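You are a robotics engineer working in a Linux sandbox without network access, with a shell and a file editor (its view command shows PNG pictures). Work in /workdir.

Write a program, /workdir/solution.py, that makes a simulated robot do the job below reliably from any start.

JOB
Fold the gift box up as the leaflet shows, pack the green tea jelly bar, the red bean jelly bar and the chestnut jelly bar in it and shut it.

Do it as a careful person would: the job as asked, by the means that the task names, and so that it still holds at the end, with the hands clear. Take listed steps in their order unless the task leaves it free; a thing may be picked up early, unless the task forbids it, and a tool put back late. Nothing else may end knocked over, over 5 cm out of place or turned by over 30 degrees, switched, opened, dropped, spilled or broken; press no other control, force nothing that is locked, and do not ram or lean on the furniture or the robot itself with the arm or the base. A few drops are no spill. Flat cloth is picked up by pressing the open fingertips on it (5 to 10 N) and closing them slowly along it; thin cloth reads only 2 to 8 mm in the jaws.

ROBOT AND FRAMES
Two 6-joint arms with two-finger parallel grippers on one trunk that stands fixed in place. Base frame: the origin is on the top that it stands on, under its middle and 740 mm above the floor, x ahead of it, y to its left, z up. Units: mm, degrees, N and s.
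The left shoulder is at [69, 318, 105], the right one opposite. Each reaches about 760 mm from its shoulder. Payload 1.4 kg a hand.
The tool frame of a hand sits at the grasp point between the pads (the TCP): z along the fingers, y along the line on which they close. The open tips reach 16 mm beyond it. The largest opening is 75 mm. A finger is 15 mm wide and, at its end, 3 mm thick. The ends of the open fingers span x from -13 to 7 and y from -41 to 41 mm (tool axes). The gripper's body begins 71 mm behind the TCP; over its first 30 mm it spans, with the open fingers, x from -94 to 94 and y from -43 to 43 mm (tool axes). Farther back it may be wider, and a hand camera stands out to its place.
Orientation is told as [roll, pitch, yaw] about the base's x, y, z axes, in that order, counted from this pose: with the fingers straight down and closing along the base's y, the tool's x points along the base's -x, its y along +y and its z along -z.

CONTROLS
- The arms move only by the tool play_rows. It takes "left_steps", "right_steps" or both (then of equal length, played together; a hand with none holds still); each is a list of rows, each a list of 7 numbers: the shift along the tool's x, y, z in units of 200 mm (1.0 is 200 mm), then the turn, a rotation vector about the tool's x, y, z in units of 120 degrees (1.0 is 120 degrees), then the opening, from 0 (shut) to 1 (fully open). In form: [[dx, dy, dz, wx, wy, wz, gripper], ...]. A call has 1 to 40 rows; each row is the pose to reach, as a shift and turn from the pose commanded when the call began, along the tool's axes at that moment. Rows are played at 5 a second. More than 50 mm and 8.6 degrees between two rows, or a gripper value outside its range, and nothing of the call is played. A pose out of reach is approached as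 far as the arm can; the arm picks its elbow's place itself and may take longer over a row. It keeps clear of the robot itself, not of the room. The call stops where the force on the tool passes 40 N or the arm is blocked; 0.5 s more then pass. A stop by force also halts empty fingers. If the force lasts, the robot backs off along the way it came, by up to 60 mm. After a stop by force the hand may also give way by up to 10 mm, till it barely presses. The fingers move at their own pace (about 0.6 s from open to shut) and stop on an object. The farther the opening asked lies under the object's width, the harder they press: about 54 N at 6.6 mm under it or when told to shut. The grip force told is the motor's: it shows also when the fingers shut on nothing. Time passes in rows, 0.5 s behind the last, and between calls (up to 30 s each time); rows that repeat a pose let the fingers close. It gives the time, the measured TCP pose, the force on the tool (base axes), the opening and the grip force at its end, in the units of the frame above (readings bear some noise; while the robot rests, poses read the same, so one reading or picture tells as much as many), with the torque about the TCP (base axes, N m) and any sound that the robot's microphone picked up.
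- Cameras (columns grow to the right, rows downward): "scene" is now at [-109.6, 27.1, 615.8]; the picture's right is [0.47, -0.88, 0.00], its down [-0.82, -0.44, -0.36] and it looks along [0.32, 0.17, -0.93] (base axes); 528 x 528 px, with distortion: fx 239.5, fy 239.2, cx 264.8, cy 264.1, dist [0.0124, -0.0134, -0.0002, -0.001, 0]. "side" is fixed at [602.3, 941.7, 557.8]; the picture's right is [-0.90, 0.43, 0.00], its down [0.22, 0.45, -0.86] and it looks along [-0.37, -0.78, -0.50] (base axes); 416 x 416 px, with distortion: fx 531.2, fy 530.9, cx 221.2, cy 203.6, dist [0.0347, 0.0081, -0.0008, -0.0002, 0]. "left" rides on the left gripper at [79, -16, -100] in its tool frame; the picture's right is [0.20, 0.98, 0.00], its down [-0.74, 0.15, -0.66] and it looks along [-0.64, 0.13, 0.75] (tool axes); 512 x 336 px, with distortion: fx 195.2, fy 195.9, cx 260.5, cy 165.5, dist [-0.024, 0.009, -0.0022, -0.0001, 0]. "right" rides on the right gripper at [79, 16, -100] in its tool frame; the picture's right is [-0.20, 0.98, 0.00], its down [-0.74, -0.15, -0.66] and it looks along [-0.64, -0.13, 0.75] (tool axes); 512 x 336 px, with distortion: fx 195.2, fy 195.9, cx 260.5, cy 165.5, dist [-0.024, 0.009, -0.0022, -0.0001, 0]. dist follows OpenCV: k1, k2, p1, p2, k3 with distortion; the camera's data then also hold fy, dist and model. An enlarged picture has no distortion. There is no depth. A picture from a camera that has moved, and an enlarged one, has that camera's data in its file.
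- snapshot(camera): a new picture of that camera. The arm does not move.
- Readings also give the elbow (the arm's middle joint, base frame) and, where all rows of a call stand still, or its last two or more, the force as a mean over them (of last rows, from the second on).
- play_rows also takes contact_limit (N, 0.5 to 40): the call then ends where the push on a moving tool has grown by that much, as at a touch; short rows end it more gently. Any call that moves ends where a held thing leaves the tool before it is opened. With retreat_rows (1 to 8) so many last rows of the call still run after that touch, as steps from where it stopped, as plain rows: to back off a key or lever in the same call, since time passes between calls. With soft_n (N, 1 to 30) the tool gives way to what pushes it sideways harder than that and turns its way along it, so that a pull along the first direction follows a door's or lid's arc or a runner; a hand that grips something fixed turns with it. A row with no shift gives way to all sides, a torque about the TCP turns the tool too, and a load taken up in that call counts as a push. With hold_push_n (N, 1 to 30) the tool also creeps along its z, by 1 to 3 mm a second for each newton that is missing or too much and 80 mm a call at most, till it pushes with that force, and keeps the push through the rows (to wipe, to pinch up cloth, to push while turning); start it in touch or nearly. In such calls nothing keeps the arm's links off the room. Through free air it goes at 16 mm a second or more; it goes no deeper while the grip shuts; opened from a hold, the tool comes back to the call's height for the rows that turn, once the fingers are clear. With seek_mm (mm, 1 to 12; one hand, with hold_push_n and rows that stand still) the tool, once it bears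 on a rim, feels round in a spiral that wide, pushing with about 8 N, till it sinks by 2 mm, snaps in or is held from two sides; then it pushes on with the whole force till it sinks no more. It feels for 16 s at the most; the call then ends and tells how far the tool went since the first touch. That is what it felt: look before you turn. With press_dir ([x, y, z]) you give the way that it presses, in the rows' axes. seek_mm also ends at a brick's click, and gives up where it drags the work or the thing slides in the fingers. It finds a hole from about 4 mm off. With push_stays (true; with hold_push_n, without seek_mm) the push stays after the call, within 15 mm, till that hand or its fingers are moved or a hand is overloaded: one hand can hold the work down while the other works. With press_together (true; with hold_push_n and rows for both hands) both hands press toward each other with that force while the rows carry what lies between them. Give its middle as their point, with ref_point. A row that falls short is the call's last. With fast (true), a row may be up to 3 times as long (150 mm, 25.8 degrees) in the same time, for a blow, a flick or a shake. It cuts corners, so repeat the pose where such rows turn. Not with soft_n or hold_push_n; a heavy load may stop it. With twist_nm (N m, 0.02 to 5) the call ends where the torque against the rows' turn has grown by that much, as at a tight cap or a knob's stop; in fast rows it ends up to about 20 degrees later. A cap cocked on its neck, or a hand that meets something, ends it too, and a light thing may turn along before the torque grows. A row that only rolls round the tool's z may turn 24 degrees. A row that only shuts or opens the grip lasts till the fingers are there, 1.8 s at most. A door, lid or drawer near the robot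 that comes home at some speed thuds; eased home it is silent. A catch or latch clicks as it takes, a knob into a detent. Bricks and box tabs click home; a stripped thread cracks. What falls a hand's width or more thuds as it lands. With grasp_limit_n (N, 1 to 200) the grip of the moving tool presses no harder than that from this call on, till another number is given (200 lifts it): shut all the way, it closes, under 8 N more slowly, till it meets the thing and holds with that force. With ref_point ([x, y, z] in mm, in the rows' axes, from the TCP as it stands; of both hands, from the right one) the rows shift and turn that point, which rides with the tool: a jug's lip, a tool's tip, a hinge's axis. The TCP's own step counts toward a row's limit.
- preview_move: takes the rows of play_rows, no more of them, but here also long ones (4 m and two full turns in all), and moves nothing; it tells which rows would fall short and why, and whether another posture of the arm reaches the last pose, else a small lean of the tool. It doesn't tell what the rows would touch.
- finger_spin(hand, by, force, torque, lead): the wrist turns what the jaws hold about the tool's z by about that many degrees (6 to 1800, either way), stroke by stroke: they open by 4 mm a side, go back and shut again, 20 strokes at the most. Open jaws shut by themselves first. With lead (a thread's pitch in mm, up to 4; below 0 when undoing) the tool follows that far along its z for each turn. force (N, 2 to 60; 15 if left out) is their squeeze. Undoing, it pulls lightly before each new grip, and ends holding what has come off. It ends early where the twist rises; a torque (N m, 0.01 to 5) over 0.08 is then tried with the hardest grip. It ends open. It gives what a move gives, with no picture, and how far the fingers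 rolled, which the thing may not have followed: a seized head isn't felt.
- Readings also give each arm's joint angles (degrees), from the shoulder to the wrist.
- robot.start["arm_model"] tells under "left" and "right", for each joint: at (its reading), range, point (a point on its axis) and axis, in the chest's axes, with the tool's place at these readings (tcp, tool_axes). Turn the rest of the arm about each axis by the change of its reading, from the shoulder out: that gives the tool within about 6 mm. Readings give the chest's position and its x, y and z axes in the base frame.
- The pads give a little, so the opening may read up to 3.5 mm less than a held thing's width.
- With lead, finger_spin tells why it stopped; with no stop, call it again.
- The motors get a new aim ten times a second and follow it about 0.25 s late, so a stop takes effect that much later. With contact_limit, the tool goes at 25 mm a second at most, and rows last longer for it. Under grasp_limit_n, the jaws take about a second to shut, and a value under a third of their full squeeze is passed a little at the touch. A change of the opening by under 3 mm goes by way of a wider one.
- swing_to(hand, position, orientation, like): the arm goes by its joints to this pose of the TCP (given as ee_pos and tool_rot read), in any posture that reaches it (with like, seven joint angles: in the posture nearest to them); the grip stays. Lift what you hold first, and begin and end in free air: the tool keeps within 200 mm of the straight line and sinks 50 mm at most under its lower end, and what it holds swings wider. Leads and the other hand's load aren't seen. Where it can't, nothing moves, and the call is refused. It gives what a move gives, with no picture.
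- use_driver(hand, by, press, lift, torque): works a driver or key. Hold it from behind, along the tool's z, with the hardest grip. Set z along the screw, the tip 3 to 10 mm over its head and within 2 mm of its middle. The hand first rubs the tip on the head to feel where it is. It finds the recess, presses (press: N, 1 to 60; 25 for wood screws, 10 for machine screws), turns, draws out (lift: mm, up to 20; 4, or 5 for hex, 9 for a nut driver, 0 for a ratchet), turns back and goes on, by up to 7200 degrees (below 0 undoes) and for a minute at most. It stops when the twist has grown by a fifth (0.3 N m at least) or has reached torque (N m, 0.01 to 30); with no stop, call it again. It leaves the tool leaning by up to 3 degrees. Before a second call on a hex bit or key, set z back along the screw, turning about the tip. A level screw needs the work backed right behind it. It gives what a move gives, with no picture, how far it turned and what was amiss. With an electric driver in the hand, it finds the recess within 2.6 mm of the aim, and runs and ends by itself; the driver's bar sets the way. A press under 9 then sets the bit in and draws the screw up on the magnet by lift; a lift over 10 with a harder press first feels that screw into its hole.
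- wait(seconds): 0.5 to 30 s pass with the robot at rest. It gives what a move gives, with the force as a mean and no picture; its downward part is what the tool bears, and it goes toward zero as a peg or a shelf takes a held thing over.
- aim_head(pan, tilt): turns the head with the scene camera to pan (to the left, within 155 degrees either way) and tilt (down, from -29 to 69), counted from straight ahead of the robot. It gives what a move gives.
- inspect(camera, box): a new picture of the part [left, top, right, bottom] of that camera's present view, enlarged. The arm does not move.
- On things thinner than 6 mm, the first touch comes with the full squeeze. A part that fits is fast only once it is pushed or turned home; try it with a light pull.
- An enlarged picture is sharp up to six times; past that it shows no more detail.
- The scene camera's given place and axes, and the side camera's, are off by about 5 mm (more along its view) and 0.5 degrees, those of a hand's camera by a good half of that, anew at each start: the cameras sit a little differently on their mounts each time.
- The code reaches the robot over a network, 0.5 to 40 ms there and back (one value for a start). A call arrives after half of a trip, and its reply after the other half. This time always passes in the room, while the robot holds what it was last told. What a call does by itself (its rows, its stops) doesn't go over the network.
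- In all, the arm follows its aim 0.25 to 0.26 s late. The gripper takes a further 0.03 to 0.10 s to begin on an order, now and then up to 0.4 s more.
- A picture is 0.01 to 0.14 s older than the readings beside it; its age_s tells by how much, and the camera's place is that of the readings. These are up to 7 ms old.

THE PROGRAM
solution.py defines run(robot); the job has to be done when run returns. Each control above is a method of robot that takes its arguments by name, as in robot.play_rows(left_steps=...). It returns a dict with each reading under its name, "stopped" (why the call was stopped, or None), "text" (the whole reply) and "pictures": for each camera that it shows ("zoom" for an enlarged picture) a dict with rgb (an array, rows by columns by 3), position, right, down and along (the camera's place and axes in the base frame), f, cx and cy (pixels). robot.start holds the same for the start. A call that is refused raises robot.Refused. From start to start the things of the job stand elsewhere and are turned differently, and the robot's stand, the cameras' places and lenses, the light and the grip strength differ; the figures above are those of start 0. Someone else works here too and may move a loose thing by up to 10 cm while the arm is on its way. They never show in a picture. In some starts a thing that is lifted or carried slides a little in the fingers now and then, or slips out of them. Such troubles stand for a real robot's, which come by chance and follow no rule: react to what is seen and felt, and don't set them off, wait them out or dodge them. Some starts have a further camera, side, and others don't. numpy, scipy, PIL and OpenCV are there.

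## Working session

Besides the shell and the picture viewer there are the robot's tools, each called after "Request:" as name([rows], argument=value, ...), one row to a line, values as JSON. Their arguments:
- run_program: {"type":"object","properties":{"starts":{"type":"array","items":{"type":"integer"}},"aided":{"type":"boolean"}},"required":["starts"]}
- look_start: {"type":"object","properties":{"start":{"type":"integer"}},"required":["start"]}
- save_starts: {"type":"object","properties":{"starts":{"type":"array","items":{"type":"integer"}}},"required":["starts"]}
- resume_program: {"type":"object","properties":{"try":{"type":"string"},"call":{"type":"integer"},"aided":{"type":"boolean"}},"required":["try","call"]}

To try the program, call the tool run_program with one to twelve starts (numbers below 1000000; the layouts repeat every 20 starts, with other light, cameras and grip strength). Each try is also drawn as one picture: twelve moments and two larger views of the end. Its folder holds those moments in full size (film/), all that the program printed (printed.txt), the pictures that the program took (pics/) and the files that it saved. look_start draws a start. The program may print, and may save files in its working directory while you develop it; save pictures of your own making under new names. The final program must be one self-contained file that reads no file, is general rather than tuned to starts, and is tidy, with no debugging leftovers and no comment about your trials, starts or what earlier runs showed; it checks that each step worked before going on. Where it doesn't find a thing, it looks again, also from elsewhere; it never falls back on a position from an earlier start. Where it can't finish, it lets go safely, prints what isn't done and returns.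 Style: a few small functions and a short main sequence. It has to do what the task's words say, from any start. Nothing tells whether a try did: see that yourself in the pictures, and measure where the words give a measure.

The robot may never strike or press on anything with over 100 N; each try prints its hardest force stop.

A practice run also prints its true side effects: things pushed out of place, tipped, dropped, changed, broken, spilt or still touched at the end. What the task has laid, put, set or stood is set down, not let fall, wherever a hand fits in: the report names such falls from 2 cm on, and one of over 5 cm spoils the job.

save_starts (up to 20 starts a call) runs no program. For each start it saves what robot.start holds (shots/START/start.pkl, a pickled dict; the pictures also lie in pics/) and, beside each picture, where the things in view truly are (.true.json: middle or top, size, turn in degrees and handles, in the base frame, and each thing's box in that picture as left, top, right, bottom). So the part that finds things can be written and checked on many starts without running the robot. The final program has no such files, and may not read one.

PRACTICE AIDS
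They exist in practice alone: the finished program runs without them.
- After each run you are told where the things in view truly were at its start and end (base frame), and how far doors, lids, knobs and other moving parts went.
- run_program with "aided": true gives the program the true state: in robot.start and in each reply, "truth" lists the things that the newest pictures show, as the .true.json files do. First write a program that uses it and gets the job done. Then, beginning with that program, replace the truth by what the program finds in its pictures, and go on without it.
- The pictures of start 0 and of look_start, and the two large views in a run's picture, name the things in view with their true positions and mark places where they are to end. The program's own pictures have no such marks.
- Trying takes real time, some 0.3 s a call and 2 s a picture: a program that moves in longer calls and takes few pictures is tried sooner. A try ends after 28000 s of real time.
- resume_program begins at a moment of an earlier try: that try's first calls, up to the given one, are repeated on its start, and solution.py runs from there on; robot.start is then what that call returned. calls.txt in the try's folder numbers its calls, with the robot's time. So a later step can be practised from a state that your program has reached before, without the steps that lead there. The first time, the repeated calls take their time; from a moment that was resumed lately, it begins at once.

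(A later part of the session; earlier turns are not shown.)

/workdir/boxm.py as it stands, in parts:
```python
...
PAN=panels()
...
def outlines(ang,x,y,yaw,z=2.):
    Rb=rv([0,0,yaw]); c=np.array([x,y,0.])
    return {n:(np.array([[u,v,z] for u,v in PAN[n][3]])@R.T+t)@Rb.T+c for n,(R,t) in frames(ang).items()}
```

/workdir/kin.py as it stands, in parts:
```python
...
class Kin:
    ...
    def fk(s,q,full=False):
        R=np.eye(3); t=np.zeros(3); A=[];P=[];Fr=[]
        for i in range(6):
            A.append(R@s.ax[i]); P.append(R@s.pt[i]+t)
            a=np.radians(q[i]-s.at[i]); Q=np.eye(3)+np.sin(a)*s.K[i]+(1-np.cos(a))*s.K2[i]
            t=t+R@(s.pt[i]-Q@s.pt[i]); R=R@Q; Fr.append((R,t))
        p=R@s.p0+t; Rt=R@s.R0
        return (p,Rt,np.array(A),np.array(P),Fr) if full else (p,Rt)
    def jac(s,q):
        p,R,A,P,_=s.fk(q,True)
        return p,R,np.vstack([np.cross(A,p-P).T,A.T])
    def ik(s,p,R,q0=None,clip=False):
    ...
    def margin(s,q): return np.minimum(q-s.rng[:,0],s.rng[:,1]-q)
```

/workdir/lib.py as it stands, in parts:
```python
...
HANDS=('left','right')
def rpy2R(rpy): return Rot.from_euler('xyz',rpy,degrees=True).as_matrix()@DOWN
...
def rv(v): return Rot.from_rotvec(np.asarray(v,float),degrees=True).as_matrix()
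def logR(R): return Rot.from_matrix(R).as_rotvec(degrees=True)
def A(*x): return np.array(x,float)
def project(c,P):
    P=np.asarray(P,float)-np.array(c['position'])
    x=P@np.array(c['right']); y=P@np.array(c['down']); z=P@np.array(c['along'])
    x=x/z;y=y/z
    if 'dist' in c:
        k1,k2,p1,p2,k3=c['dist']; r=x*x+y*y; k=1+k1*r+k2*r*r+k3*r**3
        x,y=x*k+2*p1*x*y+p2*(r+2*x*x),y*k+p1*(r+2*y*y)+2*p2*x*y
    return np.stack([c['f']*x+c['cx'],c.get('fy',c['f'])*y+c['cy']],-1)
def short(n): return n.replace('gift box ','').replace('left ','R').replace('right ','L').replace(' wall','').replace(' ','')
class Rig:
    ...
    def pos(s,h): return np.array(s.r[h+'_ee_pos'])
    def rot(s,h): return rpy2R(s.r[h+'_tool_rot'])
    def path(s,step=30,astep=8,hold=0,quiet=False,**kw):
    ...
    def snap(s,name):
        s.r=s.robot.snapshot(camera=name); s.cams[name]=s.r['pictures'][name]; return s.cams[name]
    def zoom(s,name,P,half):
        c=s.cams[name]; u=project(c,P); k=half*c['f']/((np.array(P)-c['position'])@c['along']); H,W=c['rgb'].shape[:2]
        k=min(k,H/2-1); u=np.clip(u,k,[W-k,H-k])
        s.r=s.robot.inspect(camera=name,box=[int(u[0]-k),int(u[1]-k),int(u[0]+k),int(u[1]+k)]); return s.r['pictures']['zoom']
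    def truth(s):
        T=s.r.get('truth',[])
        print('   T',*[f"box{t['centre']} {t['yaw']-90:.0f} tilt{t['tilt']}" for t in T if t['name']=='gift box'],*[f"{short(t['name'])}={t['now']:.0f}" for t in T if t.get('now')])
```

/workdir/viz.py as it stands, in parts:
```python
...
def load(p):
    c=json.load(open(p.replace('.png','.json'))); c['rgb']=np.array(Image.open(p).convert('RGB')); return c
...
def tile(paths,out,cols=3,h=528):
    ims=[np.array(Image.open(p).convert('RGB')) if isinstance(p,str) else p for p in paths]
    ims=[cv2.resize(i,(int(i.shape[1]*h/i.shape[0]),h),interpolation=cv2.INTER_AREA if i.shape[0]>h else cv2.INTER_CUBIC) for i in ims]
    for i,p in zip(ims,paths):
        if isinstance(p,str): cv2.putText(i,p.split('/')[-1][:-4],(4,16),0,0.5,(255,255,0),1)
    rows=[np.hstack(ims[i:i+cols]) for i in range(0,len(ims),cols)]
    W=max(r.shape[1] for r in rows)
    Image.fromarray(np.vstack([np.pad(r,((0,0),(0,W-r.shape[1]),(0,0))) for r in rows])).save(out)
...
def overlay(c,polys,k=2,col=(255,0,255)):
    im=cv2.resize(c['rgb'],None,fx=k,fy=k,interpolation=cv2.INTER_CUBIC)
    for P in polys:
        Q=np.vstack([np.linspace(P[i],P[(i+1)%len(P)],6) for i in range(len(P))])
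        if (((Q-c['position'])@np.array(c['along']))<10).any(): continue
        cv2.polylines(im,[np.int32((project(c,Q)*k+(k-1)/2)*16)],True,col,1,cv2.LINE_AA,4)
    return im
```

Request:
run_program(starts=[0], aided=true)

```text
start 0: the program ran to its end; ended at 77 s after 86 calls; force stops 0; side effects: none; picture: runs/011_start0/film.png
truly, at the start (base frame, mm): gift box middle [205.0, 98.0, 1.0], turned 85.0 degrees; green tea jelly bar middle [217.0, 413.0, 13.0], turned 3.0 degrees; gift box inside top [201.0, 98.0, 2.0], turned 85.0 degrees; red bean jelly bar middle [217.0, 485.0, 13.0], turned -4.0 degrees; chestnut jelly bar middle [217.0, 557.0, 13.0], turned 2.0 degrees; sweets tray middle [217.0, 485.0, 6.0], turned 0.0 degrees; gift box left front ear middle [275.0, -26.0, 1.0], turned to -0.0 degrees (shut 90.0, open 0.0); gift box left inner wall middle [190.0, -80.0, 1.0], turned to 0.0 degrees (shut 90.0, open 0.0); gift box left wall top middle [192.0, -52.0, 1.0], turned to 0.0 degrees (shut 90.0, open 0.0); gift box left outer wall middle [195.0, -24.0, 1.0], turned to -0.0 degrees (shut 90.0, open 0.0); gift box right inner wall middle [221.0, 275.0, 1.0], turned to 0.0 degrees (shut 90.0, open 0.0); gift box right wall top middle [218.0, 248.0, 1.0], turned to 0.0 degrees (shut 90.0, open 0.0); gift box left back ear middle [115.0, -13.0, 1.0], turned to 0.0 degrees (shut 90.0, open 0.0); gift box front wall middle [287.0, 91.0, 1.0], turned to 0.0 degrees (shut 90.0, open 0.0); gift box right outer wall middle [216.0, 219.0, 1.0], turned to 0.0 degrees (shut 90.0, open 0.0); gift box right back ear middle [135.0, 222.0, 1.0], turned to 0.0 degrees (shut 90.0, open 0.0)
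truly, at the end (base frame, mm): gift box middle [205.0, 98.0, 1.0], turned 85.0 degrees; green tea jelly bar middle [217.0, 413.0, 13.0], turned 3.0 degrees; gift box inside top [201.0, 98.0, 2.0], turned 85.0 degrees; red bean jelly bar middle [217.0, 485.0, 13.0], turned -4.0 degrees; chestnut jelly bar middle [217.0, 557.0, 13.0], turned 2.0 degrees; gift box right inner wall middle [221.0, 275.0, 1.0], turned to 0.0 degrees (shut 90.0, open 0.0); gift box right front ear middle [296.0, 208.0, 1.0], turned to -0.0 degrees (shut 90.0, open 0.0); gift box right wall top middle [218.0, 248.0, 1.0], turned to 0.0 degrees (shut 90.0, open 0.0); gift box right outer wall middle [216.0, 219.0, 1.0], turned to 0.0 degrees (shut 90.0, open 0.0); sweets tray middle [217.0, 485.0, 6.0], turned 0.0 degrees; gift box right back ear middle [135.0, 222.0, 1.0], turned to 0.0 degrees (shut 90.0, open 0.0); gift box front wall middle [287.0, 91.0, 1.0], turned to 0.0 degrees (shut 90.0, open 0.0); gift box left inner wall middle [190.0, -80.0, 1.0], turned to 0.0 degrees (shut 90.0, open 0.0); gift box right lid wing middle [50.0, 218.0, 1.0], turned to 0.0 degrees (shut 90.0, open 0.0); gift box left front ear middle [275.0, -26.0, 1.0], turned to -0.0 degrees (shut 90.0, open 0.0); gift box back wall middle [124.0, 105.0, 1.0], turned to -0.0 degrees (shut 90.0, open 0.0)
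truly, parts that move: gift box left front ear turns from 90 (shut) to 0 (open) degrees: -0 at the start, -0 to -0 on the way, -0 at the end; gift box left inner wall turns from 90 (shut) to 0 (open) degrees: 0 at the start, 0 to 0 on the way, 0 at the end; gift box left wall top turns from 90 (shut) to 0 (open) degrees: 0 at the start, 0 to 0 on the way, 0 at the end; gift box left outer wall turns from 90 (shut) to 0 (open) degrees: -0 at the start, -0 to -0 on the way, -0 at the end; gift box right inner wall turns from 90 (shut) to 0 (open) degrees: 0 at the start, 0 to 0 on the way, 0 at the end; gift box right wall top turns from 90 (shut) to 0 (open) degrees: 0 at the start, 0 to 0 on the way, 0 at the end; gift box left back ear turns from 90 (shut) to 0 (open) degrees: 0 at the start, 0 to 0 on the way, 0 at the end; gift box front wall turns from 90 (shut) to 0 (open) degrees: 0 at the start, 0 to 0 on the way, 0 at the end
!! ["left hand out of reach, approached as far as the arm can: row 9 (row 9: the arm would meet the robot's body; short by 11.0 mm and 1.0 degrees)"]
```

```bash
cd /workdir; ls runs/011*; python3 viz.py last 5 220 "::2"
```

```text
cal.pkl
calls.txt
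film
film.png
pics
printed.txt
solution.py
runs/011_start0 20
```

View /workdir/tmp/a.png

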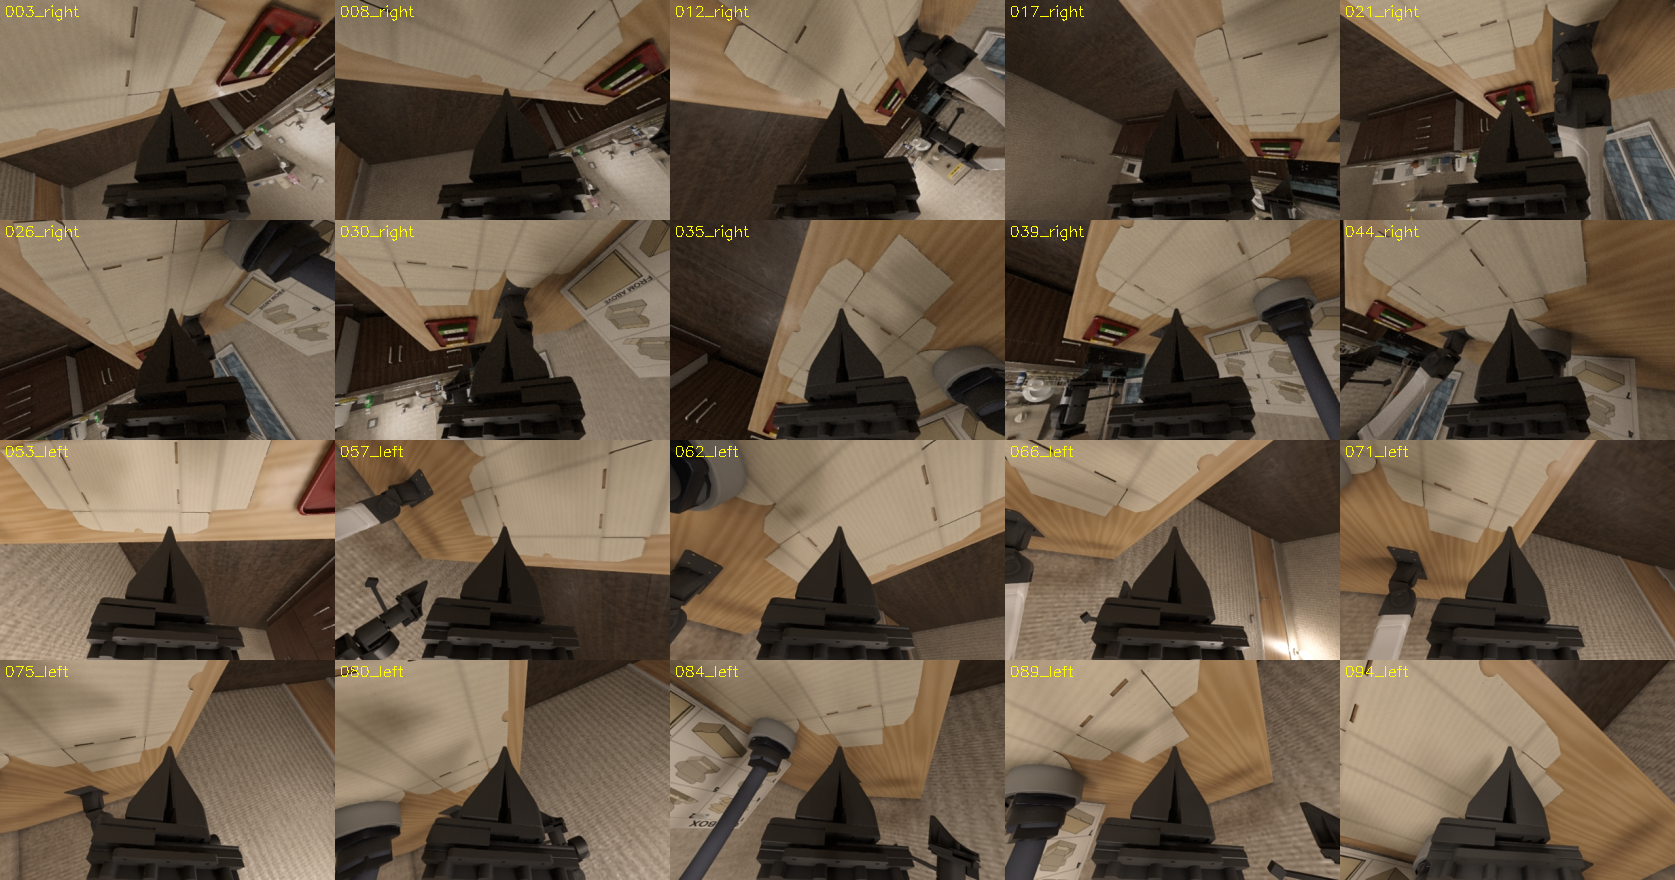

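```bash
cd /workdir && cp runs/011_start0/cal.pkl cal0.pkl && cat > fit.py <<'E'
import numpy as np, cv2
from lib import *
from boxm import PAN
from scipy.ndimage import gaussian_filter1d
SLOTS=[[(su*u,sv*v) for u,v in ((17.5,88.7),(41,88.7),(41,92.7),(17.5,92.7))] for su in(1,-1) for sv in (1,-1)]
def flat_edges(step=4):
    polys=[np.float32(p[3]) for p in PAN.values()]
    def card(q): return any(cv2.pointPolygonTest(p,(float(q[0]),float(q[1])),False)>=0 for p in polys) and not any(cv2.pointPolygonTest(np.float32(s),(float(q[0]),float(q[1])),False)>=0 for s in SLOTS)
    P=[];N=[]
    for poly in polys+[np.float32(s) for s in SLOTS]:
        for a,b in zip(poly,np.roll(poly,-1,0)):
            L=np.linalg.norm(b-a); n=max(1,int(L/step)); t=(b-a)/L; m=A(-t[1],t[0])
            for k in range(n):
                q=a+(b-a)*(k+.5)/n
                i,o=card(q+m*2.8),card(q-m*2.8)
                if i!=o: P.append([*q,1.8]); N.append([*(m if i else -m),0])
    return np.array(P),np.array(N)
FP,FN=flat_edges()
def chroma(rgb):
    x=np.log(rgb.astype(np.float32)+6)
    return (x[...,2]+x[...,1])/2-x[...,0]
def sample(im,px): 
    return cv2.remap(im,px[...,0].astype(np.float32),px[...,1].astype(np.float32),cv2.INTER_LINEAR,borderMode=cv2.BORDER_REPLICATE)
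def campose(c): return np.array(c['position'],float),Rot.from_matrix(np.array([c['right'],c['down'],c['along']]).T).as_matrix()
def withpose(c,p,R): return dict(c,position=p,right=R[:,0],down=R[:,1],along=R[:,2])
def edge_px(c,P,N):
    px=project(c,P); T=np.cross(N,[0,0,1.]); t=project(c,P+T*.5)-px; n=np.stack([-t[:,1],t[:,0]],1); n/=np.linalg.norm(n,axis=1)[:,None]+1e-9
    n*=np.sign(((project(c,P+N*.5)-px)*n).sum(1))[:,None]
    H,W=c['rgb'].shape[:2]; d=(P-c['position'])@c['along']
    ok=(d>30)&(d>0.5*np.linalg.norm(P-c['position'],axis=1))&(px>4).all(1)&(px<[W-5,H-5]).all(1)
    return px,n,ok
def fit_cam(c,P,N,center,sr=4.,sp=6.,verbose=False):
    F=chroma(c['rgb']); G=cv2.GaussianBlur(c['rgb'].astype(np.float32).mean(2),(0,0),1); lit=np.float32(G>0.35*np.percentile(G,85))
    p0,R0=campose(c)
    def cam(x): Q=rv(x[:3]); return withpose(c,center+Q@(p0-center)+x[3:],Q@R0)
    Fb=cv2.GaussianBlur(F,(0,0),2.5); best=(-1,None); rng=np.random.default_rng(0)
    def score(x):
        px,n,ok=edge_px(cam(x),P[::2],N[::2]); a,b=(px+n*3)[None],(px-n*3)[None]
        return (np.clip(sample(Fb,a)-sample(Fb,b),-.05,.1)*sample(lit,a)*sample(lit,b))[0][ok].sum()
    S=np.r_[[sr]*3,[sp]*3]; X=rng.normal(size=(500,6))*S*.8
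    for it in range(5):
        sc=np.array([score(x) for x in X]); E=X[np.argsort(-sc)[:12]]
        X=np.vstack([E,E[rng.integers(12,size=150)]+rng.normal(size=(150,6))*S*.3*.7**it])
    x=E[0]; Fs=cv2.GaussianBlur(F,(0,0),.7)
    for R in (6,5,4,3,3,2.5):
        px,n,ok=edge_px(cam(x),P,N); s=np.arange(-R-3,R+3.01,.25)
        Q=px[:,None]+s[None,:,None]*n[:,None]; g=gaussian_filter1d(sample(Fs,Q),3,axis=1,order=1)[:,12:-12]*4
        k=g.argmax(1); w=g.max(1); off=s[12:-12][k]
        ok&=(w>.015)&(k>0)&(k<g.shape[1]-1)&(sample(lit,Q).min(1)>.5)
        tgt=px+off[:,None]*n
        for j in range(3):
            f=lambda x:((project(cam(x),P[ok])-tgt[ok])*n[ok]).sum(1)
            r=f(x); Jm=np.stack([(f(x+e*.01)-r)/.01 for e in np.eye(6)],1); W=np.minimum(w[ok]/.06,1)/(1+(r/(R/5))**2)
            H=Jm.T@(W[:,None]*Jm)+np.diag(1/S**2); x=x-np.linalg.solve(H,Jm.T@(W*r)+x/S**2)
    return x,cam(x),H,ok.sum(),np.median(np.abs(r)),(P[ok],tgt[ok],n[ok],W)
E
cat > t1.py <<'E'
import pickle; from fit import *; import viz; from boxm import outlines
st,D=pickle.load(open('cal0.pkl','rb'))
Rb=rv([0,0,-5]); P=FP@Rb.T+[205,98,0]; N=FN@Rb.T
out=[];ims=[]
for h,c,r in D:
    x,c2,H,n,med,obs=fit_cam(c,P,N,np.array(r[h+'_ee_pos']))
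    print(h,x,np.sqrt(np.diag(np.linalg.inv(H))),n,round(med,2)); out.append((h,c,r,x,H,obs))
    ims.append(viz.overlay(c2,outlines({},205,98,-5).values(),1))
pickle.dump(out,open('fit0.pkl','wb')); viz.tile(ims[::3],'tmp/a.png',4,300)
E
time python3 t1.py
```

```text
Traceback (most recent call last):
  File "/workdir/t1.py", line 6, in <module>
    x,c2,H,n,med,obs=fit_cam(c,P,N,np.array(r[h+'_ee_pos']))
                                            ~^^^^^^^^^^^^^
KeyError: 'right_ee_pos'

real	0m0.826s
user	0m0.789s
sys	0m0.158s
```

View /workdir/tmp/a.png

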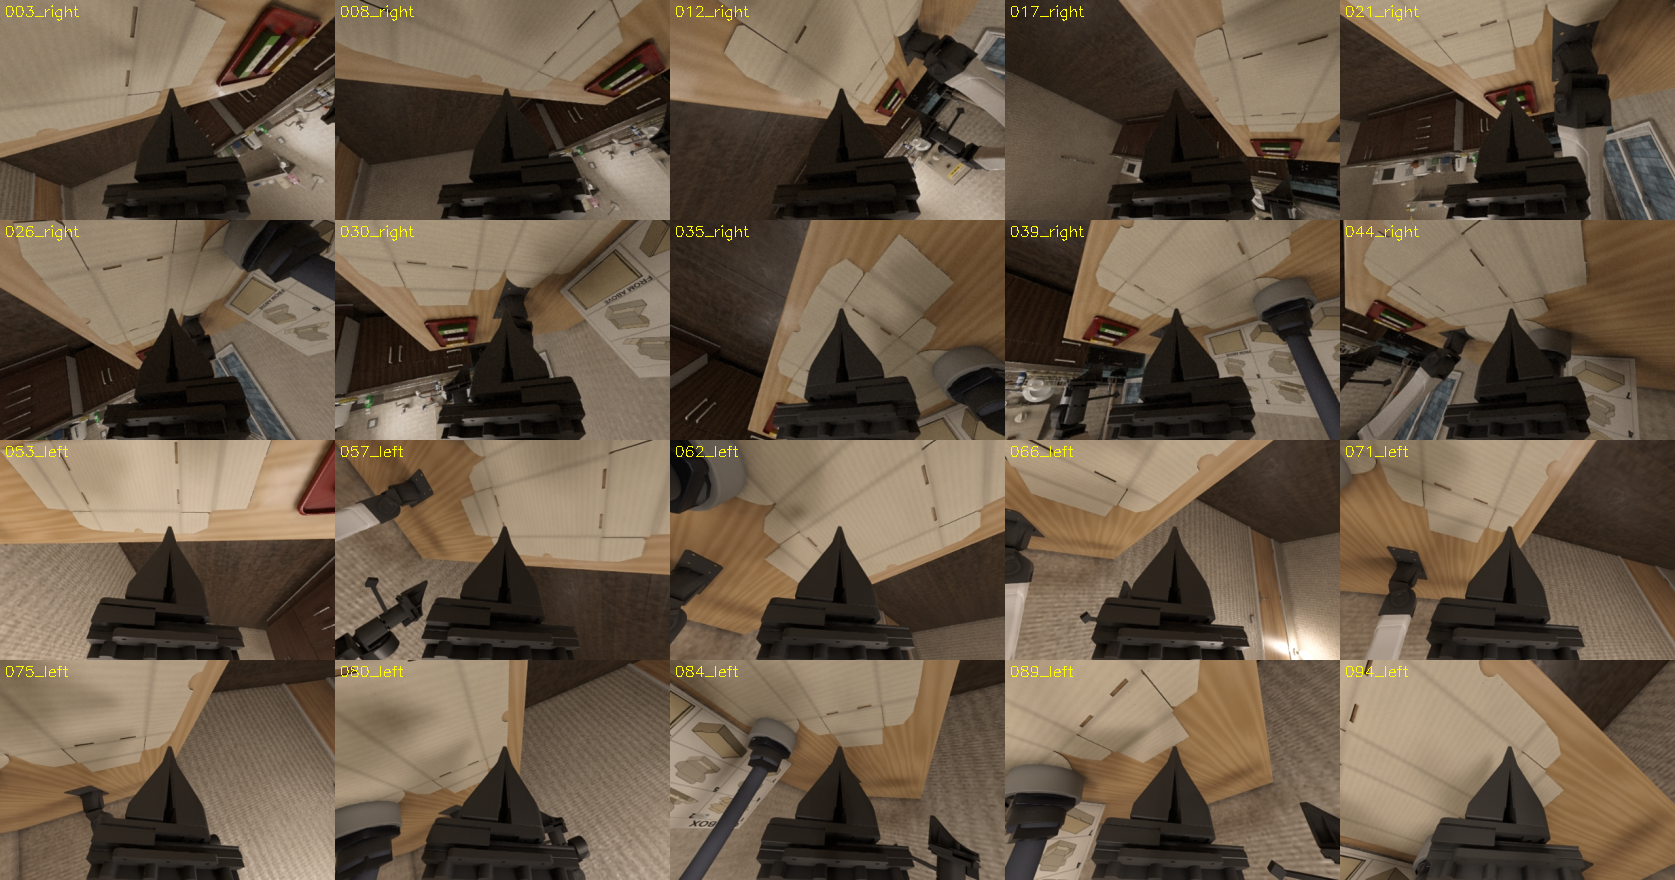

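```bash
cd /workdir && python3 - <<'E'
import re
s=open('lib.py').read()
s=s.replace("s.r=s.robot.snapshot(camera=name); s.cams[name]=s.r['pictures'][name]","x=s.robot.snapshot(camera=name); s.r={**s.r,**x}; s.cams[name]=x['pictures'][name]")
s=s.replace("s.r=s.robot.inspect(camera=name,box=[int(u[0]-k),int(u[1]-k),int(u[0]+k),int(u[1]+k)])","s.r={**s.r,**s.robot.inspect(camera=name,box=[int(u[0]-k),int(u[1]-k),int(u[0]+k),int(u[1]+k)])}")
open('lib.py','w').write(s)
E
cat > t1.py <<'E'
import pickle; from fit import *; import viz; from boxm import outlines; from kin import Kin
st,D=pickle.load(open('cal0.pkl','rb'))
Rb=rv([0,0,-5]); P=FP@Rb.T+[205,98,0]; N=FN@Rb.T
out=[];ims=[]
for h,c,r in D:
    p0,R0=campose(st['pictures'][h]); T0=rpy2R(st[h+'_tool_rot']); pc,Rc=campose(c)
    R=Rc@R0.T@T0; p=pc-R@T0.T@(p0-st[h+'_ee_pos']); q,e=Kin(st,h).ik(p,R,[60,10,110,60,90,0])
    x,c2,H,n,med,obs=fit_cam(c,P,N,p)
    print(h[0],q.round(),x,np.sqrt(np.diag(np.linalg.inv(H)))[[0,5]],n,round(med,2)); out.append((h,c,(p,R,q),x,H,obs))
    ims.append(viz.overlay(c2,outlines({},205,98,-5).values(),1))
pickle.dump(out,open('fit0.pkl','wb')); viz.tile(ims[::5],'tmp/a.png',4,280)
E
time python3 t1.py
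```

```text
r [68. 39. 71. 36. 87. 49.] [ -4.1  -2.9   1.6   8.2  -8.6 -18.3] [0.2 0.4] 134 0.26
r [ 75.  40.  57.  59. 108.  45.] [ -4.   -1.6   3.3   9.9 -10.7 -13.5] [0.2 0.5] 149 0.23
r [59. 23. 88. 41. 85. 25.] [ -3.1  -1.7   3.1   6.1  -8.5 -12.5] [0.2 0.7] 180 0.24
r [63. 12. 97. 63. 99. 20.] [-2.8 -0.1  3.5  8.2 -7.8 -7.4] [0.1 0.5] 209 0.25
r [42. 25. 86. 62. 49. -5.] [-0.5 -1.4  2.7  4.4 -2.2 -9.5] [0.2 0.7] 200 0.24
r [ 49.   4. 103.  56.  69.  -5.] [-1.4 -0.9  3.2  7.  -4.7 -9.6] [0.1 0.7] 240 0.22
r [ 54.   2. 108.  47. 100. -12.] [-3.1 -0.1  3.5  6.6 -4.6 -6.9] [0.1 0.7] 226 0.25
r [70. 36. 71. 42. 95. -4.] [ -3.7  -1.9   2.9   9.   -7.6 -11.6] [0.2 0.4] 128 0.23
r [78. 36. 56. 58. 86. -1.] [ -2.9  -2.4   3.1  11.1  -4.3 -16.1] [0.2 0.7] 138 0.22
r [ 51.  -1. 108.  64.  62. -34.] [-1.  -0.8  3.4  5.5 -0.9 -8.7] [0.1 0.4] 262 0.24
r [ 55.   9.  99.  62.  56. -36.] [-0.8 -1.   2.9  6.8 -1.7 -9.5] [0.1 0.3] 243 0.25
r [ 75.  28.  64.  77.  82. -27.] [ -2.5  -0.8   3.5   7.7  -0.6 -10.8] [0.3 0.6] 197 0.23
r [ 73.  28.  68.  62.  64. -32.] [ -1.8  -1.9   2.9   7.2  -1.3 -13.7] [0.2 0.4] 180 0.24
r [ 85.  57.  31.  81.  98. -33.] [ -3.7  -0.9   3.5   9.   -2.5 -13.9] [0.2 0.2] 128 0.24
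r [ 69.  22.  88.  70. 102. -56.] [-3.4  0.8  3.7  4.6  0.  -8.3] [0.1 0.3] 256 0.23
r [ 61.   8.  96.  72.  75. -71.] [-2.  -0.2  3.8  2.8  1.1 -8.2] [0.1 0.3] 309 0.24
r [ 60.  24.  72.  73.  67. -78.] [-1.9 -0.7  3.7  1.5  1.1 -9.4] [0.1 0.3] 264 0.24
r [ 79.   9. 116.  19.  96. -70.] [-4.6 -2.9  2.5  1.7 -5.2 -9.6] [0.2 0.6] 155 0.25
r [ 62. -12. 127.  47.  69. -90.] [-2.2 -1.2  3.6  1.5  0.  -8.5] [0.1 0.3] 264 0.24
r [ 80.   3. 111.  44.  88. -82.] [ -3.5  -1.5   3.5   4.   -2.1 -11.8] [0.1 0.4] 205 0.24
l [ 24. -11. 115.  70.  83.   5.] [-1.  -0.1 -1.2  5.8  0.6 -4.1] [0.1 0.4] 239 0.25
l [65. 17. 95. 58. 95. 37.] [ 0.3  0.5 -1.5  6.1  5.1 -5.4] [0.2 0.5] 131 0.23
l [ 34.  -6. 110.  73.  61.   0.] [-1.  -0.2 -0.6  5.9 -2.2 -5.2] [0.2 0.3] 220 0.24
l [ 32.  -3. 105.  67.  71.  -8.] [-0.9 -0.3 -1.1  4.4 -2.3 -3.2] [0.2 0.4] 195 0.25
l [ 64.   1. 114.  65.  89.  14.] [-0.2  1.  -1.1  6.2 -0.6 -5.2] [0.1 0.2] 182 0.22
l [ 56.   2. 102.  53.  95.  -3.] [ 0.6  0.3 -1.5  2.4 -1.3 -2.5] [0.4 0.9] 108 0.09
l [ 45.  -6. 123.  29.  83. -18.] [ 0.4  0.1 -1.6  3.2 -1.8 -0.9] [0.2 0.7] 127 0.21
l [ 15. -25. 126.  75.  68. -57.] [-1.6 -0.3 -1.1  4.5 -9.  -2. ] [0.1 0.4] 250 0.2
l [ 54.   8.  97.  63.  88. -26.] [-0.2  0.9 -1.5  2.6 -4.4 -4.4] [0.2 0.8] 181 0.23
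l [ 66.   3. 111.  31.  86. -20.] [ 0.4 -0.1 -1.7  3.1 -1.1 -3.6] [0.6 0.5] 70 0.22
l [ 55. -19. 139.  21.  91. -40.] [ 0.5  0.3 -2.2  0.9 -6.  -2.1] [0.2 0.5] 178 0.24
l [  7. -30. 137.  76.  61. -96.] [ -2.   -0.8  -0.7   2.9 -11.5   0.4] [0.1 0.2] 277 0.23
l [ 47. -28. 140.  33.  90. -63.] [-0.1  0.5 -2.1 -0.8 -7.5 -3.2] [0.2 0.5] 155 0.24
l [ 72.   5. 107.  63. 103. -46.] [ 0.2  1.5 -1.1 -0.1 -4.5 -7.7] [0.5 0.8] 138 0.22
l [ 48.   5.  98.  75.  64. -77.] [-0.9  0.7 -1.  -4.3 -8.1 -2. ] [0.2 0.8] 192 0.21
l [ 46. -25. 138.  40.  81. -84.] [-0.4  0.8 -1.9 -3.8 -7.3 -3.2] [0.1 0.4] 167 0.23
l [ 63.  12. 103.  46.  77. -75.] [-0.   0.6 -1.4 -3.1 -3.3 -4. ] [0.3 0.5] 121 0.23
l [ 68. -59. 151.  66.  99. -81.] [-0.2  0.9 -2.  -5.2 -7.8 -5.5] [0.1 0.3] 249 0.25
l [ 70.  12. 108.  58. 106. -85.] [  0.4   2.   -1.2  -4.4  -3.4 -10.8] [0.2 0.3] 110 0.17
l [ 83. -16. 136.  40. 100. -81.] [ 1.1  0.9 -1.5 -5.6 -2.4 -7.7] [0.2 0.4] 125 0.19/workdir/fit.py:23: RuntimeWarning: overflow encountered in cast
  return cv2.remap(im,px[...,0].astype(np.float32),px[...,1].astype(np.float32),cv2.INTER_LINEAR,borderMode=cv2.BORDER_REPLICATE)

real	0m15.441s
user	0m15.434s
sys	0m0.192s
```

View /workdir/tmp/a.png

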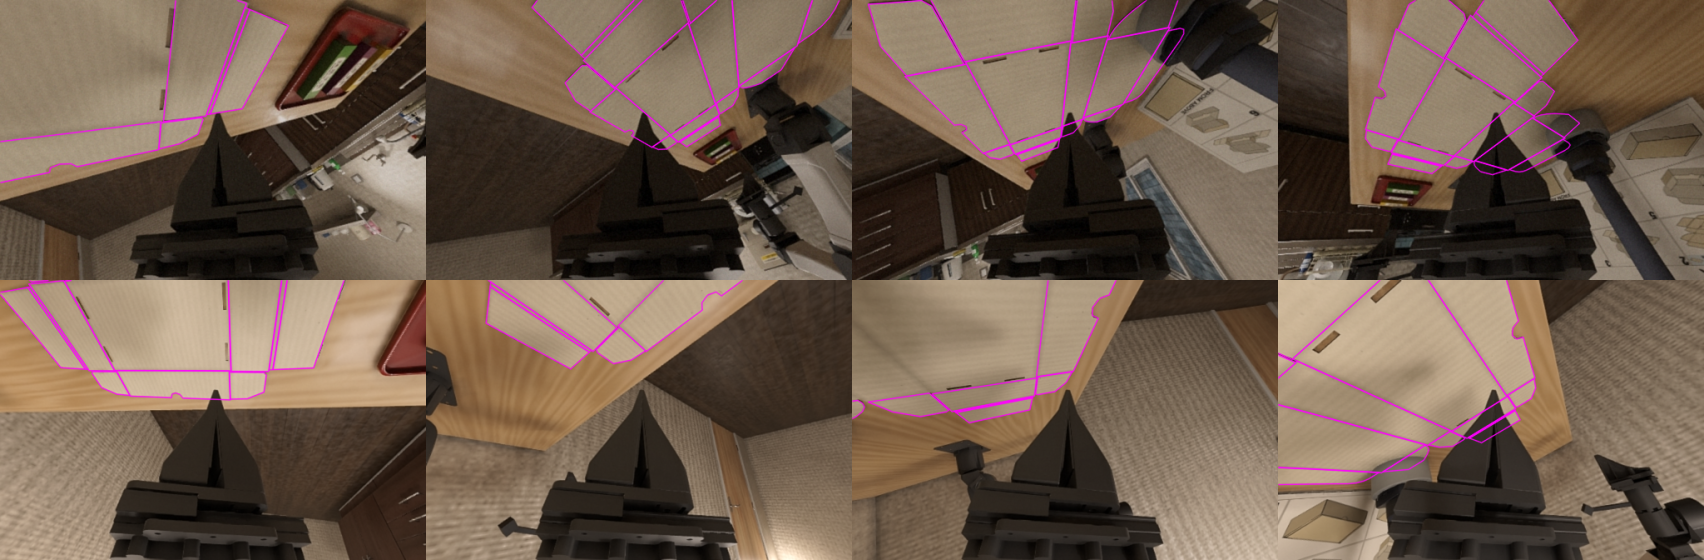

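```bash
cd /workdir && cat > t2.py <<'E'
import pickle; from fit import *; from kin import Kin
np.set_printoptions(precision=2)
st,_=pickle.load(open('cal0.pkl','rb')); out=pickle.load(open('fit0.pkl','rb'))
def grav(k,q):
    p,R,Ax,P,_=k.fk(q,True)
    com=[(1,1.47,(P[1]+P[2])/2),(2,.98,(P[2]+P[3])/2),(3,.47,(P[3]+P[4])/2),(4,.4,(P[4]+P[5])/2),(5,.6,p+R@A(-44,0,-90))]
    return np.array([sum(m*9.81e-3*np.cross(c-P[j],[0,0,-1])@Ax[j] for i,m,c in com if i>=j) for j in range(6)])
for h in HANDS:
    k=Kin(st,h); O=[o for o in out if o[0]==h]
    def design(i,terms):
        _,c,(p,R,q),x,H,_=O[i]; _,_,Jm=k.jac(q); Jq=np.vstack([Jm[3:],np.radians(Jm[:3])]); t=grav(k,q)
        dq=q-O[i-1][2][2]
        cols=[];pr=[]
        for n in terms:
            if n=='off': cols+=list(Jq.T); pr+=[2]*6
            if n=='cam':
                for a in R.T: cols.append(np.r_[a,np.radians(np.cross(a,p-c['position']))]); pr.append(.4)
                for a in R.T: cols.append(np.r_[0,0,0,a]); pr.append(2.5)
            if n=='sag': cols+=list((Jq*t).T[1:5]); pr+=[1]*4
            if n=='lash': cols+=list((Jq*np.tanh(t/.1)).T[1:5]); pr+=[1]*4
            if n=='dir': cols+=list((Jq*np.sign(dq)).T); pr+=[1]*6
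            if n=='base':
                for a in np.eye(3): cols.append(np.r_[0,0,0,a]); pr.append(2)
            if n=='gain': cols+=list((Jq*(q-[60,10,100,60,90,0])/57).T); pr+=[1]*6
        return np.array(cols).T,np.array(pr),x,np.linalg.inv(np.linalg.inv(H)+np.diag([.05]*3+[.3]*3)**2)
    for terms in (['off','cam'],['off','cam','sag'],['off','cam','sag','lash'],['off','cam','sag','dir'],['off','cam','sag','base'],['off','cam','sag','gain'],['off','cam','sag','lash','dir','gain','base']):
        Ds=[design(i,terms) for i in range(len(O))]
        Hh=sum(M.T@W@M for M,_,_,W in Ds)+np.diag(1/Ds[0][1]**2); th=np.linalg.solve(Hh,sum(M.T@W@x for M,_,x,W in Ds))
        res=np.array([x-M@th for M,_,x,_ in Ds]); print(h,terms,'rms',np.sqrt((res**2).mean(0)),'\n     ',th[:6],th[6:12],th[12:])
print([grav(k,o[2][2]) for o in O[:6]])
E
python3 t2.py
```

```text
left ['off', 'cam'] rms [0.34 0.35 0.18 1.39 1.12 0.7 ] 
      [-0.81  0.32  0.99 -0.6  -1.74 -2.05] [-0.44 -0.25  0.   -6.17  2.24  0.48] []
left ['off', 'cam', 'sag'] rms [0.21 0.29 0.16 1.18 0.97 0.82] 
      [-0.68 -0.63  1.49 -0.22 -1.42 -1.96] [-0.17 -0.43 -0.03 -6.28  2.87  4.26] [ 0.13 -0.19  1.07  0.48]
left ['off', 'cam', 'sag', 'lash'] rms [0.2  0.29 0.16 1.15 0.95 0.75] 
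      [-0.68 -0.62  1.17 -1.54 -1.4  -1.96] [-0.16 -0.46 -0.03 -6.28  2.83  4.18] [ 0.11 -0.19  0.94  0.3   0.13  0.29  1.39  0.03]
left ['off', 'cam', 'sag', 'dir'] rms [0.2  0.27 0.16 1.12 0.86 0.76] 
      [-0.7  -0.62  1.61 -0.16 -1.44 -1.97] [-0.24 -0.43 -0.02 -6.37  2.66  4.2 ] [ 0.14 -0.22  0.94  0.35 -0.05 -0.09  0.   -0.06 -0.05 -0.  ]
left ['off', 'cam', 'sag', 'base'] rms [0.21 0.38 0.17 1.24 0.76 0.71] 
      [-0.46 -0.92  1.85 -0.19 -1.52 -1.76] [-0.27 -0.38 -0.02 -6.51  2.58  3.27] [ 0.14 -0.19  0.97  0.74  2.57 -0.59 -0.25]
left ['off', 'cam', 'sag', 'gain'] rms [0.21 0.28 0.16 1.   0.75 0.73] 
      [-0.77  0.49  0.94  0.06 -1.49 -1.98] [-0.26 -0.45 -0.   -6.24  2.38  4.72] [-0.07 -0.08  0.64 -0.24 -0.11  0.73 -0.49 -0.62 -0.51  0.01]
left ['off', 'cam', 'sag', 'lash', 'dir', 'gain', 'base'] rms [0.2  0.33 0.17 0.99 0.59 0.59] 
      [-0.54  0.18  1.24 -0.38 -1.49 -1.83] [-0.3  -0.42  0.01 -6.64  2.05  3.36] [-0.05 -0.15  0.75 -0.3   0.    0.31  0.49  0.11 -0.08 -0.06  0.04 -0.03 -0.07  0.01  0.17  0.83 -0.55 -0.23 -0.1   0.01  2.28 -0.6  -1.26]
right ['off', 'cam'] rms [0.41 0.36 0.3  1.35 1.63 1.41] 
      [-0.55  1.69  0.03  1.    0.84 -4.41] [-0.4  -0.31 -0.12 -2.9  -1.53  0.23] []
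right ['off', 'cam', 'sag'] rms [0.31 0.34 0.28 1.2  1.13 1.51] 
      [-0.48  0.86  3.72  0.38  1.04 -4.35] [-0.62 -0.32 -0.09 -2.87 -1.99  3.42] [ 0.05 -0.73  2.04  0.45]
right ['off', 'cam', 'sag', 'lash'] rms [0.3  0.33 0.28 1.18 1.13 1.5 ] 
      [-0.47  0.69  3.1   0.5   1.06 -4.34] [-0.61 -0.33 -0.08 -2.87 -2.04  3.47] [ 0.05 -0.76  2.07 -0.48  0.17  0.77 -0.13  0.2 ]
right ['off', 'cam', 'sag', 'dir'] rms [0.3  0.3  0.32 1.06 1.06 1.47] 
      [-0.48  1.1   3.48  0.28  1.01 -4.38] [-0.58 -0.32 -0.1  -2.72 -1.66  2.47] [ 0.04 -0.67  1.9   0.31 -0.11 -0.04 -0.07  0.03 -0.06 -0.12]
right ['off', 'cam', 'sag', 'base'] rms [0.26 0.4  0.3  1.26 1.04 1.46] 
      [-0.2  -0.74  4.69  1.06  1.06 -4.11] [-0.57 -0.37 -0.07 -3.41 -2.2   0.93] [ 0.12 -0.81  1.81  0.23  3.88  3.94 -6.19]
right ['off', 'cam', 'sag', 'gain'] rms [0.32 0.29 0.23 0.98 1.06 1.36] 
      [-0.4   2.99  1.08  0.2   1.09 -4.23] [-0.57 -0.42 -0.11 -3.16 -1.57  1.32] [-0.23 -0.18  1.43 -0.09 -0.49  1.29 -0.61 -0.13 -0.19  0.09]
right ['off', 'cam', 'sag', 'lash', 'dir', 'gain', 'base'] rms [0.25 0.35 0.3  1.02 0.9  1.19] 
      [-0.14  1.48  1.08  1.25  1.07 -4.02] [-0.51 -0.4  -0.1  -3.47 -1.5   0.55] [-0.23 -0.04  0.59 -1.08  0.37  0.27 -0.55  0.12 -0.1   0.05  0.04  0.03 -0.08 -0.08  0.    1.51 -0.96 -0.89 -0.29  0.03  4.51  3.74 -2.51]
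[array([ 0.  , 10.91,  5.77,  0.94,  0.02, -0.  ]), array([ 0.  , 10.88,  5.53,  0.71, -0.15, -0.  ]), array([ 0.  ,  8.81,  5.62,  0.81,  0.04, -0.  ]), array([ 0.  ,  6.94,  5.2 ,  0.37, -0.08, -0.  ]), array([0.  , 8.69, 5.14, 0.33, 0.34, 0.  ]), array([ 0.  ,  6.03,  5.39,  0.55,  0.18, -0.  ])]
```

```bash
cd /workdir
cat >> lib.py <<'E'
from kin import Kin
KP=A(80,80,80,10,10,10)
class Cal(Rig):
    """poses are true fingertip poses"""
    def __init__(s,robot,off):
        Rig.__init__(s,robot); import pickle
        st=pickle.load(open('/workdir/shots/0/start.pkl','rb')); s.k={h:Kin(st,h) for h in HANDS}; s.off=off
    def q(s,h): return np.array(s.r[h+'_joint angles'])[[0,1,3,4,5,6]]
    def true(s,h,tip=A(0,0,16)):
        q,_=s.k[h].ik(s.pos(h),s.rot(h),s.q(h)); p,R=s.k[h].fk(q+s.off[h]); return p+R@tip,R
    def aim(s,h,p,R,g,F=None,tip=A(0,0,16)):
        k=s.k[h]; q,e=k.ik(p-R@tip,R,[60,10,110,60,90,0])
        if e>1 or k.margin(q).min()<0: print('IK!',h,p,q)
        if F is not None: q=q+np.degrees(k.jac(q)[2].T@np.r_[F,np.cross(R@tip,F)]/1000/KP)
        return (*k.fk(q-s.off[h]),g)
    def ang(s,n): return {short(t['name']):t.get('now') for t in s.r['truth']}.get(n,-99)
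OFF0={'left':A(-.81,.32,.99,-.6,-1.74,-2.05),'right':A(-.55,1.69,.03,1,.84,-4.41)}
E
cat > solution.py <<'E'
import sys; sys.path.insert(0,'/workdir')
from lib import *
def run(robot):
    g=Cal(robot,OFF0)
    robot.aim_head(pan=0,tilt=69); g.snap('scene')
    Rb=rv([0,0,-5]); B=lambda u,v,z: A(205,98,0)+Rb@A(u,v,z)
    g.zoom('scene',B(90,0,0),60)
    RL=Rb@rv([0,-20,0])@rpy2R([0,0,-90])
    L=lambda z,F=None: g.aim('left',B(-70,0,z),RL,0,F)
    g.path(left=[(A(300,450,130),rpy2R([0,0,-30]),0),L(90),L(15)],quiet=True)
    g.path(left=[L(2),L(2,A(0,0,-10))],step=4); print(g.true('left')[0]-B(-70,0,0))
    def Rr(t,pitch=0): return Rb@rv([pitch,t,0])@rpy2R([0,0,90])
    g.path(right=[g.aim('right',B(140,-30,60),Rr(0),0)],quiet=True)
    for op,t,pitch,N in ((0,0,0,5),(0,-6,0,5),(0,6,0,5),(0,0,10,5),(0,0,0,3),(0,12,0,5),(.3,6,0,5)):
        R=Rr(t,pitch); tip=A(0,0,16) if op==0 else A(0,-op*37.5,16)
        W=lambda u,z,F=None: g.aim('right',B(u,-30,z),R,op,F,tip)
        g.path(right=[W(116,10)],step=15,hold=2,quiet=True)
        g.path(right=[W(113,0,A(0,0,-1.5)),W(106,0,A(0,0,-1.5)),W(107,0,Rb@A(-N,0,-1.5))],step=4,quiet=True)
        p,Rt=g.true('right',tip); print(op,t,pitch,N,'tip',Rb.T@(p-B(0,0,0)),logR(Rt@R.T),g.r['right_force'],end=' ')
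        g.path(right=[W(107,12,Rb@A(-N,0,1))],step=3,quiet=True); print('ang',g.ang('front'),Rb.T@(g.true('right',tip)[0]-B(0,0,0)),g.r['right_force'],end=' ')
        g.path(right=[W(125,10)],step=15,quiet=True); print('rest',g.ang('front'))
    g.truth()
E
```

```text
(no output)
```

Request:
run_program(starts=[0], aided=true)

```text
start 0: the program ran to its end; ended at 67 s after 34 calls; force stops 0; side effects: gift back is still touched; picture: runs/012_start0/film.png
truly, at the start (base frame, mm): gift box middle [205.0, 98.0, 1.0], turned 85.0 degrees; green tea jelly bar middle [217.0, 413.0, 13.0], turned 3.0 degrees; gift box inside top [201.0, 98.0, 2.0], turned 85.0 degrees; red bean jelly bar middle [217.0, 485.0, 13.0], turned -4.0 degrees; chestnut jelly bar middle [217.0, 557.0, 13.0], turned 2.0 degrees; sweets tray middle [217.0, 485.0, 6.0], turned 0.0 degrees; gift box left front ear middle [275.0, -26.0, 1.0], turned to -0.0 degrees (shut 90.0, open 0.0); gift box left inner wall middle [190.0, -80.0, 1.0], turned to 0.0 degrees (shut 90.0, open 0.0); gift box left wall top middle [192.0, -52.0, 1.0], turned to 0.0 degrees (shut 90.0, open 0.0); gift box left outer wall middle [195.0, -24.0, 1.0], turned to -0.0 degrees (shut 90.0, open 0.0); gift box right inner wall middle [221.0, 275.0, 1.0], turned to 0.0 degrees (shut 90.0, open 0.0); gift box right wall top middle [218.0, 248.0, 1.0], turned to 0.0 degrees (shut 90.0, open 0.0); gift box left back ear middle [115.0, -13.0, 1.0], turned to 0.0 degrees (shut 90.0, open 0.0); gift box front wall middle [287.0, 91.0, 1.0], turned to 0.0 degrees (shut 90.0, open 0.0); gift box right outer wall middle [216.0, 219.0, 1.0], turned to 0.0 degrees (shut 90.0, open 0.0); gift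 box right back ear middle [135.0, 222.0, 1.0], turned to 0.0 degrees (shut 90.0, open 0.0)
truly, at the end (base frame, mm): gift box middle [204.0, 97.0, 1.0], turned 84.0 degrees; green tea jelly bar middle [217.0, 413.0, 13.0], turned 3.0 degrees; gift box inside top [200.0, 98.0, 2.0], turned 84.0 degrees; red bean jelly bar middle [217.0, 485.0, 13.0], turned -4.0 degrees; chestnut jelly bar middle [217.0, 557.0, 13.0], turned 2.0 degrees; gift box back wall middle [122.0, 105.0, 1.0], turned to 0.0 degrees (shut 90.0, open 0.0); gift box front wall middle [285.0, 89.0, 2.0], turned to 1.2 degrees (shut 90.0, open 0.0); gift box lid middle [42.0, 113.0, 1.0], turned to 0.0 degrees (shut 90.0, open 0.0); gift box left front ear middle [273.0, -28.0, 2.0], turned to -0.0 degrees (shut 90.0, open 0.0); gift box right back ear middle [135.0, 222.0, 1.0], turned to 0.0 degrees (shut 90.0, open 0.0); gift box left back ear middle [113.0, -12.0, 1.0], turned to 0.0 degrees (shut 90.0, open 0.0); gift box right lid wing middle [50.0, 219.0, 1.0], turned to 0.0 degrees (shut 90.0, open 0.0); gift box left lid wing middle [30.0, 7.0, 1.0], turned to 0.0 degrees (shut 90.0, open 0.0); gift box right outer wall middle [216.0, 219.0, 1.0], turned to 0.1 degrees (shut 90.0, open 0.0); gift box left outer wall middle [192.0, -24.0, 1.0], turned to 0.1 degrees (shut 90.0, open 0.0); gift box right front ear middle [296.0, 207.0, 2.0], turned to -0.0 degrees (shut 90.0, open 0.0)
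truly, parts that move: gift box left front ear turns from 90 (shut) to 0 (open) degrees: -0 at the start, -0 to -0 on the way, -0 at the end; gift box left inner wall turns from 90 (shut) to 0 (open) degrees: 0 at the start, 0 to 0 on the way, 0 at the end; gift box left wall top turns from 90 (shut) to 0 (open) degrees: 0 at the start, 0 to 0 on the way, -0 at the end; gift box left outer wall turns from 90 (shut) to 0 (open) degrees: -0 at the start, -0 to 0.1 on the way, 0.1 at the end; gift box right inner wall turns from 90 (shut) to 0 (open) degrees: 0 at the start, 0 to 0 on the way, 0 at the end; gift box right wall top turns from 90 (shut) to 0 (open) degrees: 0 at the start, 0 to 0 on the way, -0 at the end; gift box left back ear turns from 90 (shut) to 0 (open) degrees: 0 at the start, 0 to 0 on the way, 0 at the end; gift box front wall turns from 90 (shut) to 0 (open) degrees: 0 at the start, -0.1 to 2.2 on the way, 1.2 at the end
t=9 l cmd [119.2 102.2   9.2] d [ 8.3 -1.1 10.8] [-0.3 -2.7 -0.4] F [-0.2, -0.3, 7.5] w 0.0 
[-3.2  1.3 -1. ]
IK! right [341.9  55.9  60. ] [ 54.5  65.8  13.8 100.3  90.  -30.6]
!! ['right hand out of reach, approached as far as the arm can: row 13 (row 13: joint 4 at its end (1 is at the shoulder); short by 18.0 mm and 4.0 degrees)']
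0 0 0 5 tip [105.  -37.5  -3. ] [-1.3  1.2  0.2] [4.9, -2.1, -0.1] ang 1.7 [104.5 -37.8  12. ] [3.4, -1.2, -0.4] rest 1.1
0 -6 0 5 tip [105.3 -38.5  -5. ] [-1.7  1.1  0.2] [6.7, 0.3, 0.4] ang 2.2 [104.8 -38.4  12.1] [5.2, 0.3, 0.1] rest 1.0
0 6 0 5 tip [104.1 -38.8  -4.2] [-1.8  1.2  0.3] [3.9, -1.0, -0.6] ang 1.7 [103.4 -38.7  13.1] [6.9, 0.1, -0.6] rest 1.0
0 0 10 5 tip [104.9 -40.   -5. ] [-1.9  1.2  0.2] [4.2, -2.5, -0.9] ang 2.0 [104.3 -40.   10.2] [4.0, -1.4, -0.6] rest 1.1
0 0 0 3 tip [105.1 -37.5  -3.4] [-1.4  1.4  0.4] [1.8, -2.2, -1.1] ang 1.5 [104.4 -37.8  11.6] [2.1, -1.5, -0.7] rest 1.1
IK! right [317.9  58.   10. ] [ 53.1  64.6  29.3  92.6  79.8 -32.5]
IK! right [315.   58.3   0. ] [ 53.4  62.6  35.5  88.3  79.8 -32.2]
0 12 0 5 tip [103.7 -38.1  -5.2] [-1.2  0.1  0.1] [2.7, -4.2, -2.3] IK! right [309.   58.8  12. ] [ 54.   61.5  34.8  90.   79.7 -31.6]
ang 0.4 [ 75.8 -45.   13. ] [3.4, 4.0, 0.3] IK! right [326.9  57.2  10. ] [ 52.2  72.3  13.8 100.5  79.9 -33.4]
rest 0.4
0.3 6 0 5 tip [101.6 -39.2  -5. ] [-1.1  0.2  0.1] [5.6, 0.7, -0.4] ang 1.2 [101.3 -40.   11. ] [6.2, 2.3, 0.6] rest 1.2
   T box[204.0, 97.0, 1.0] -6 tilt0 front=1 Louter=0 Router=0
```

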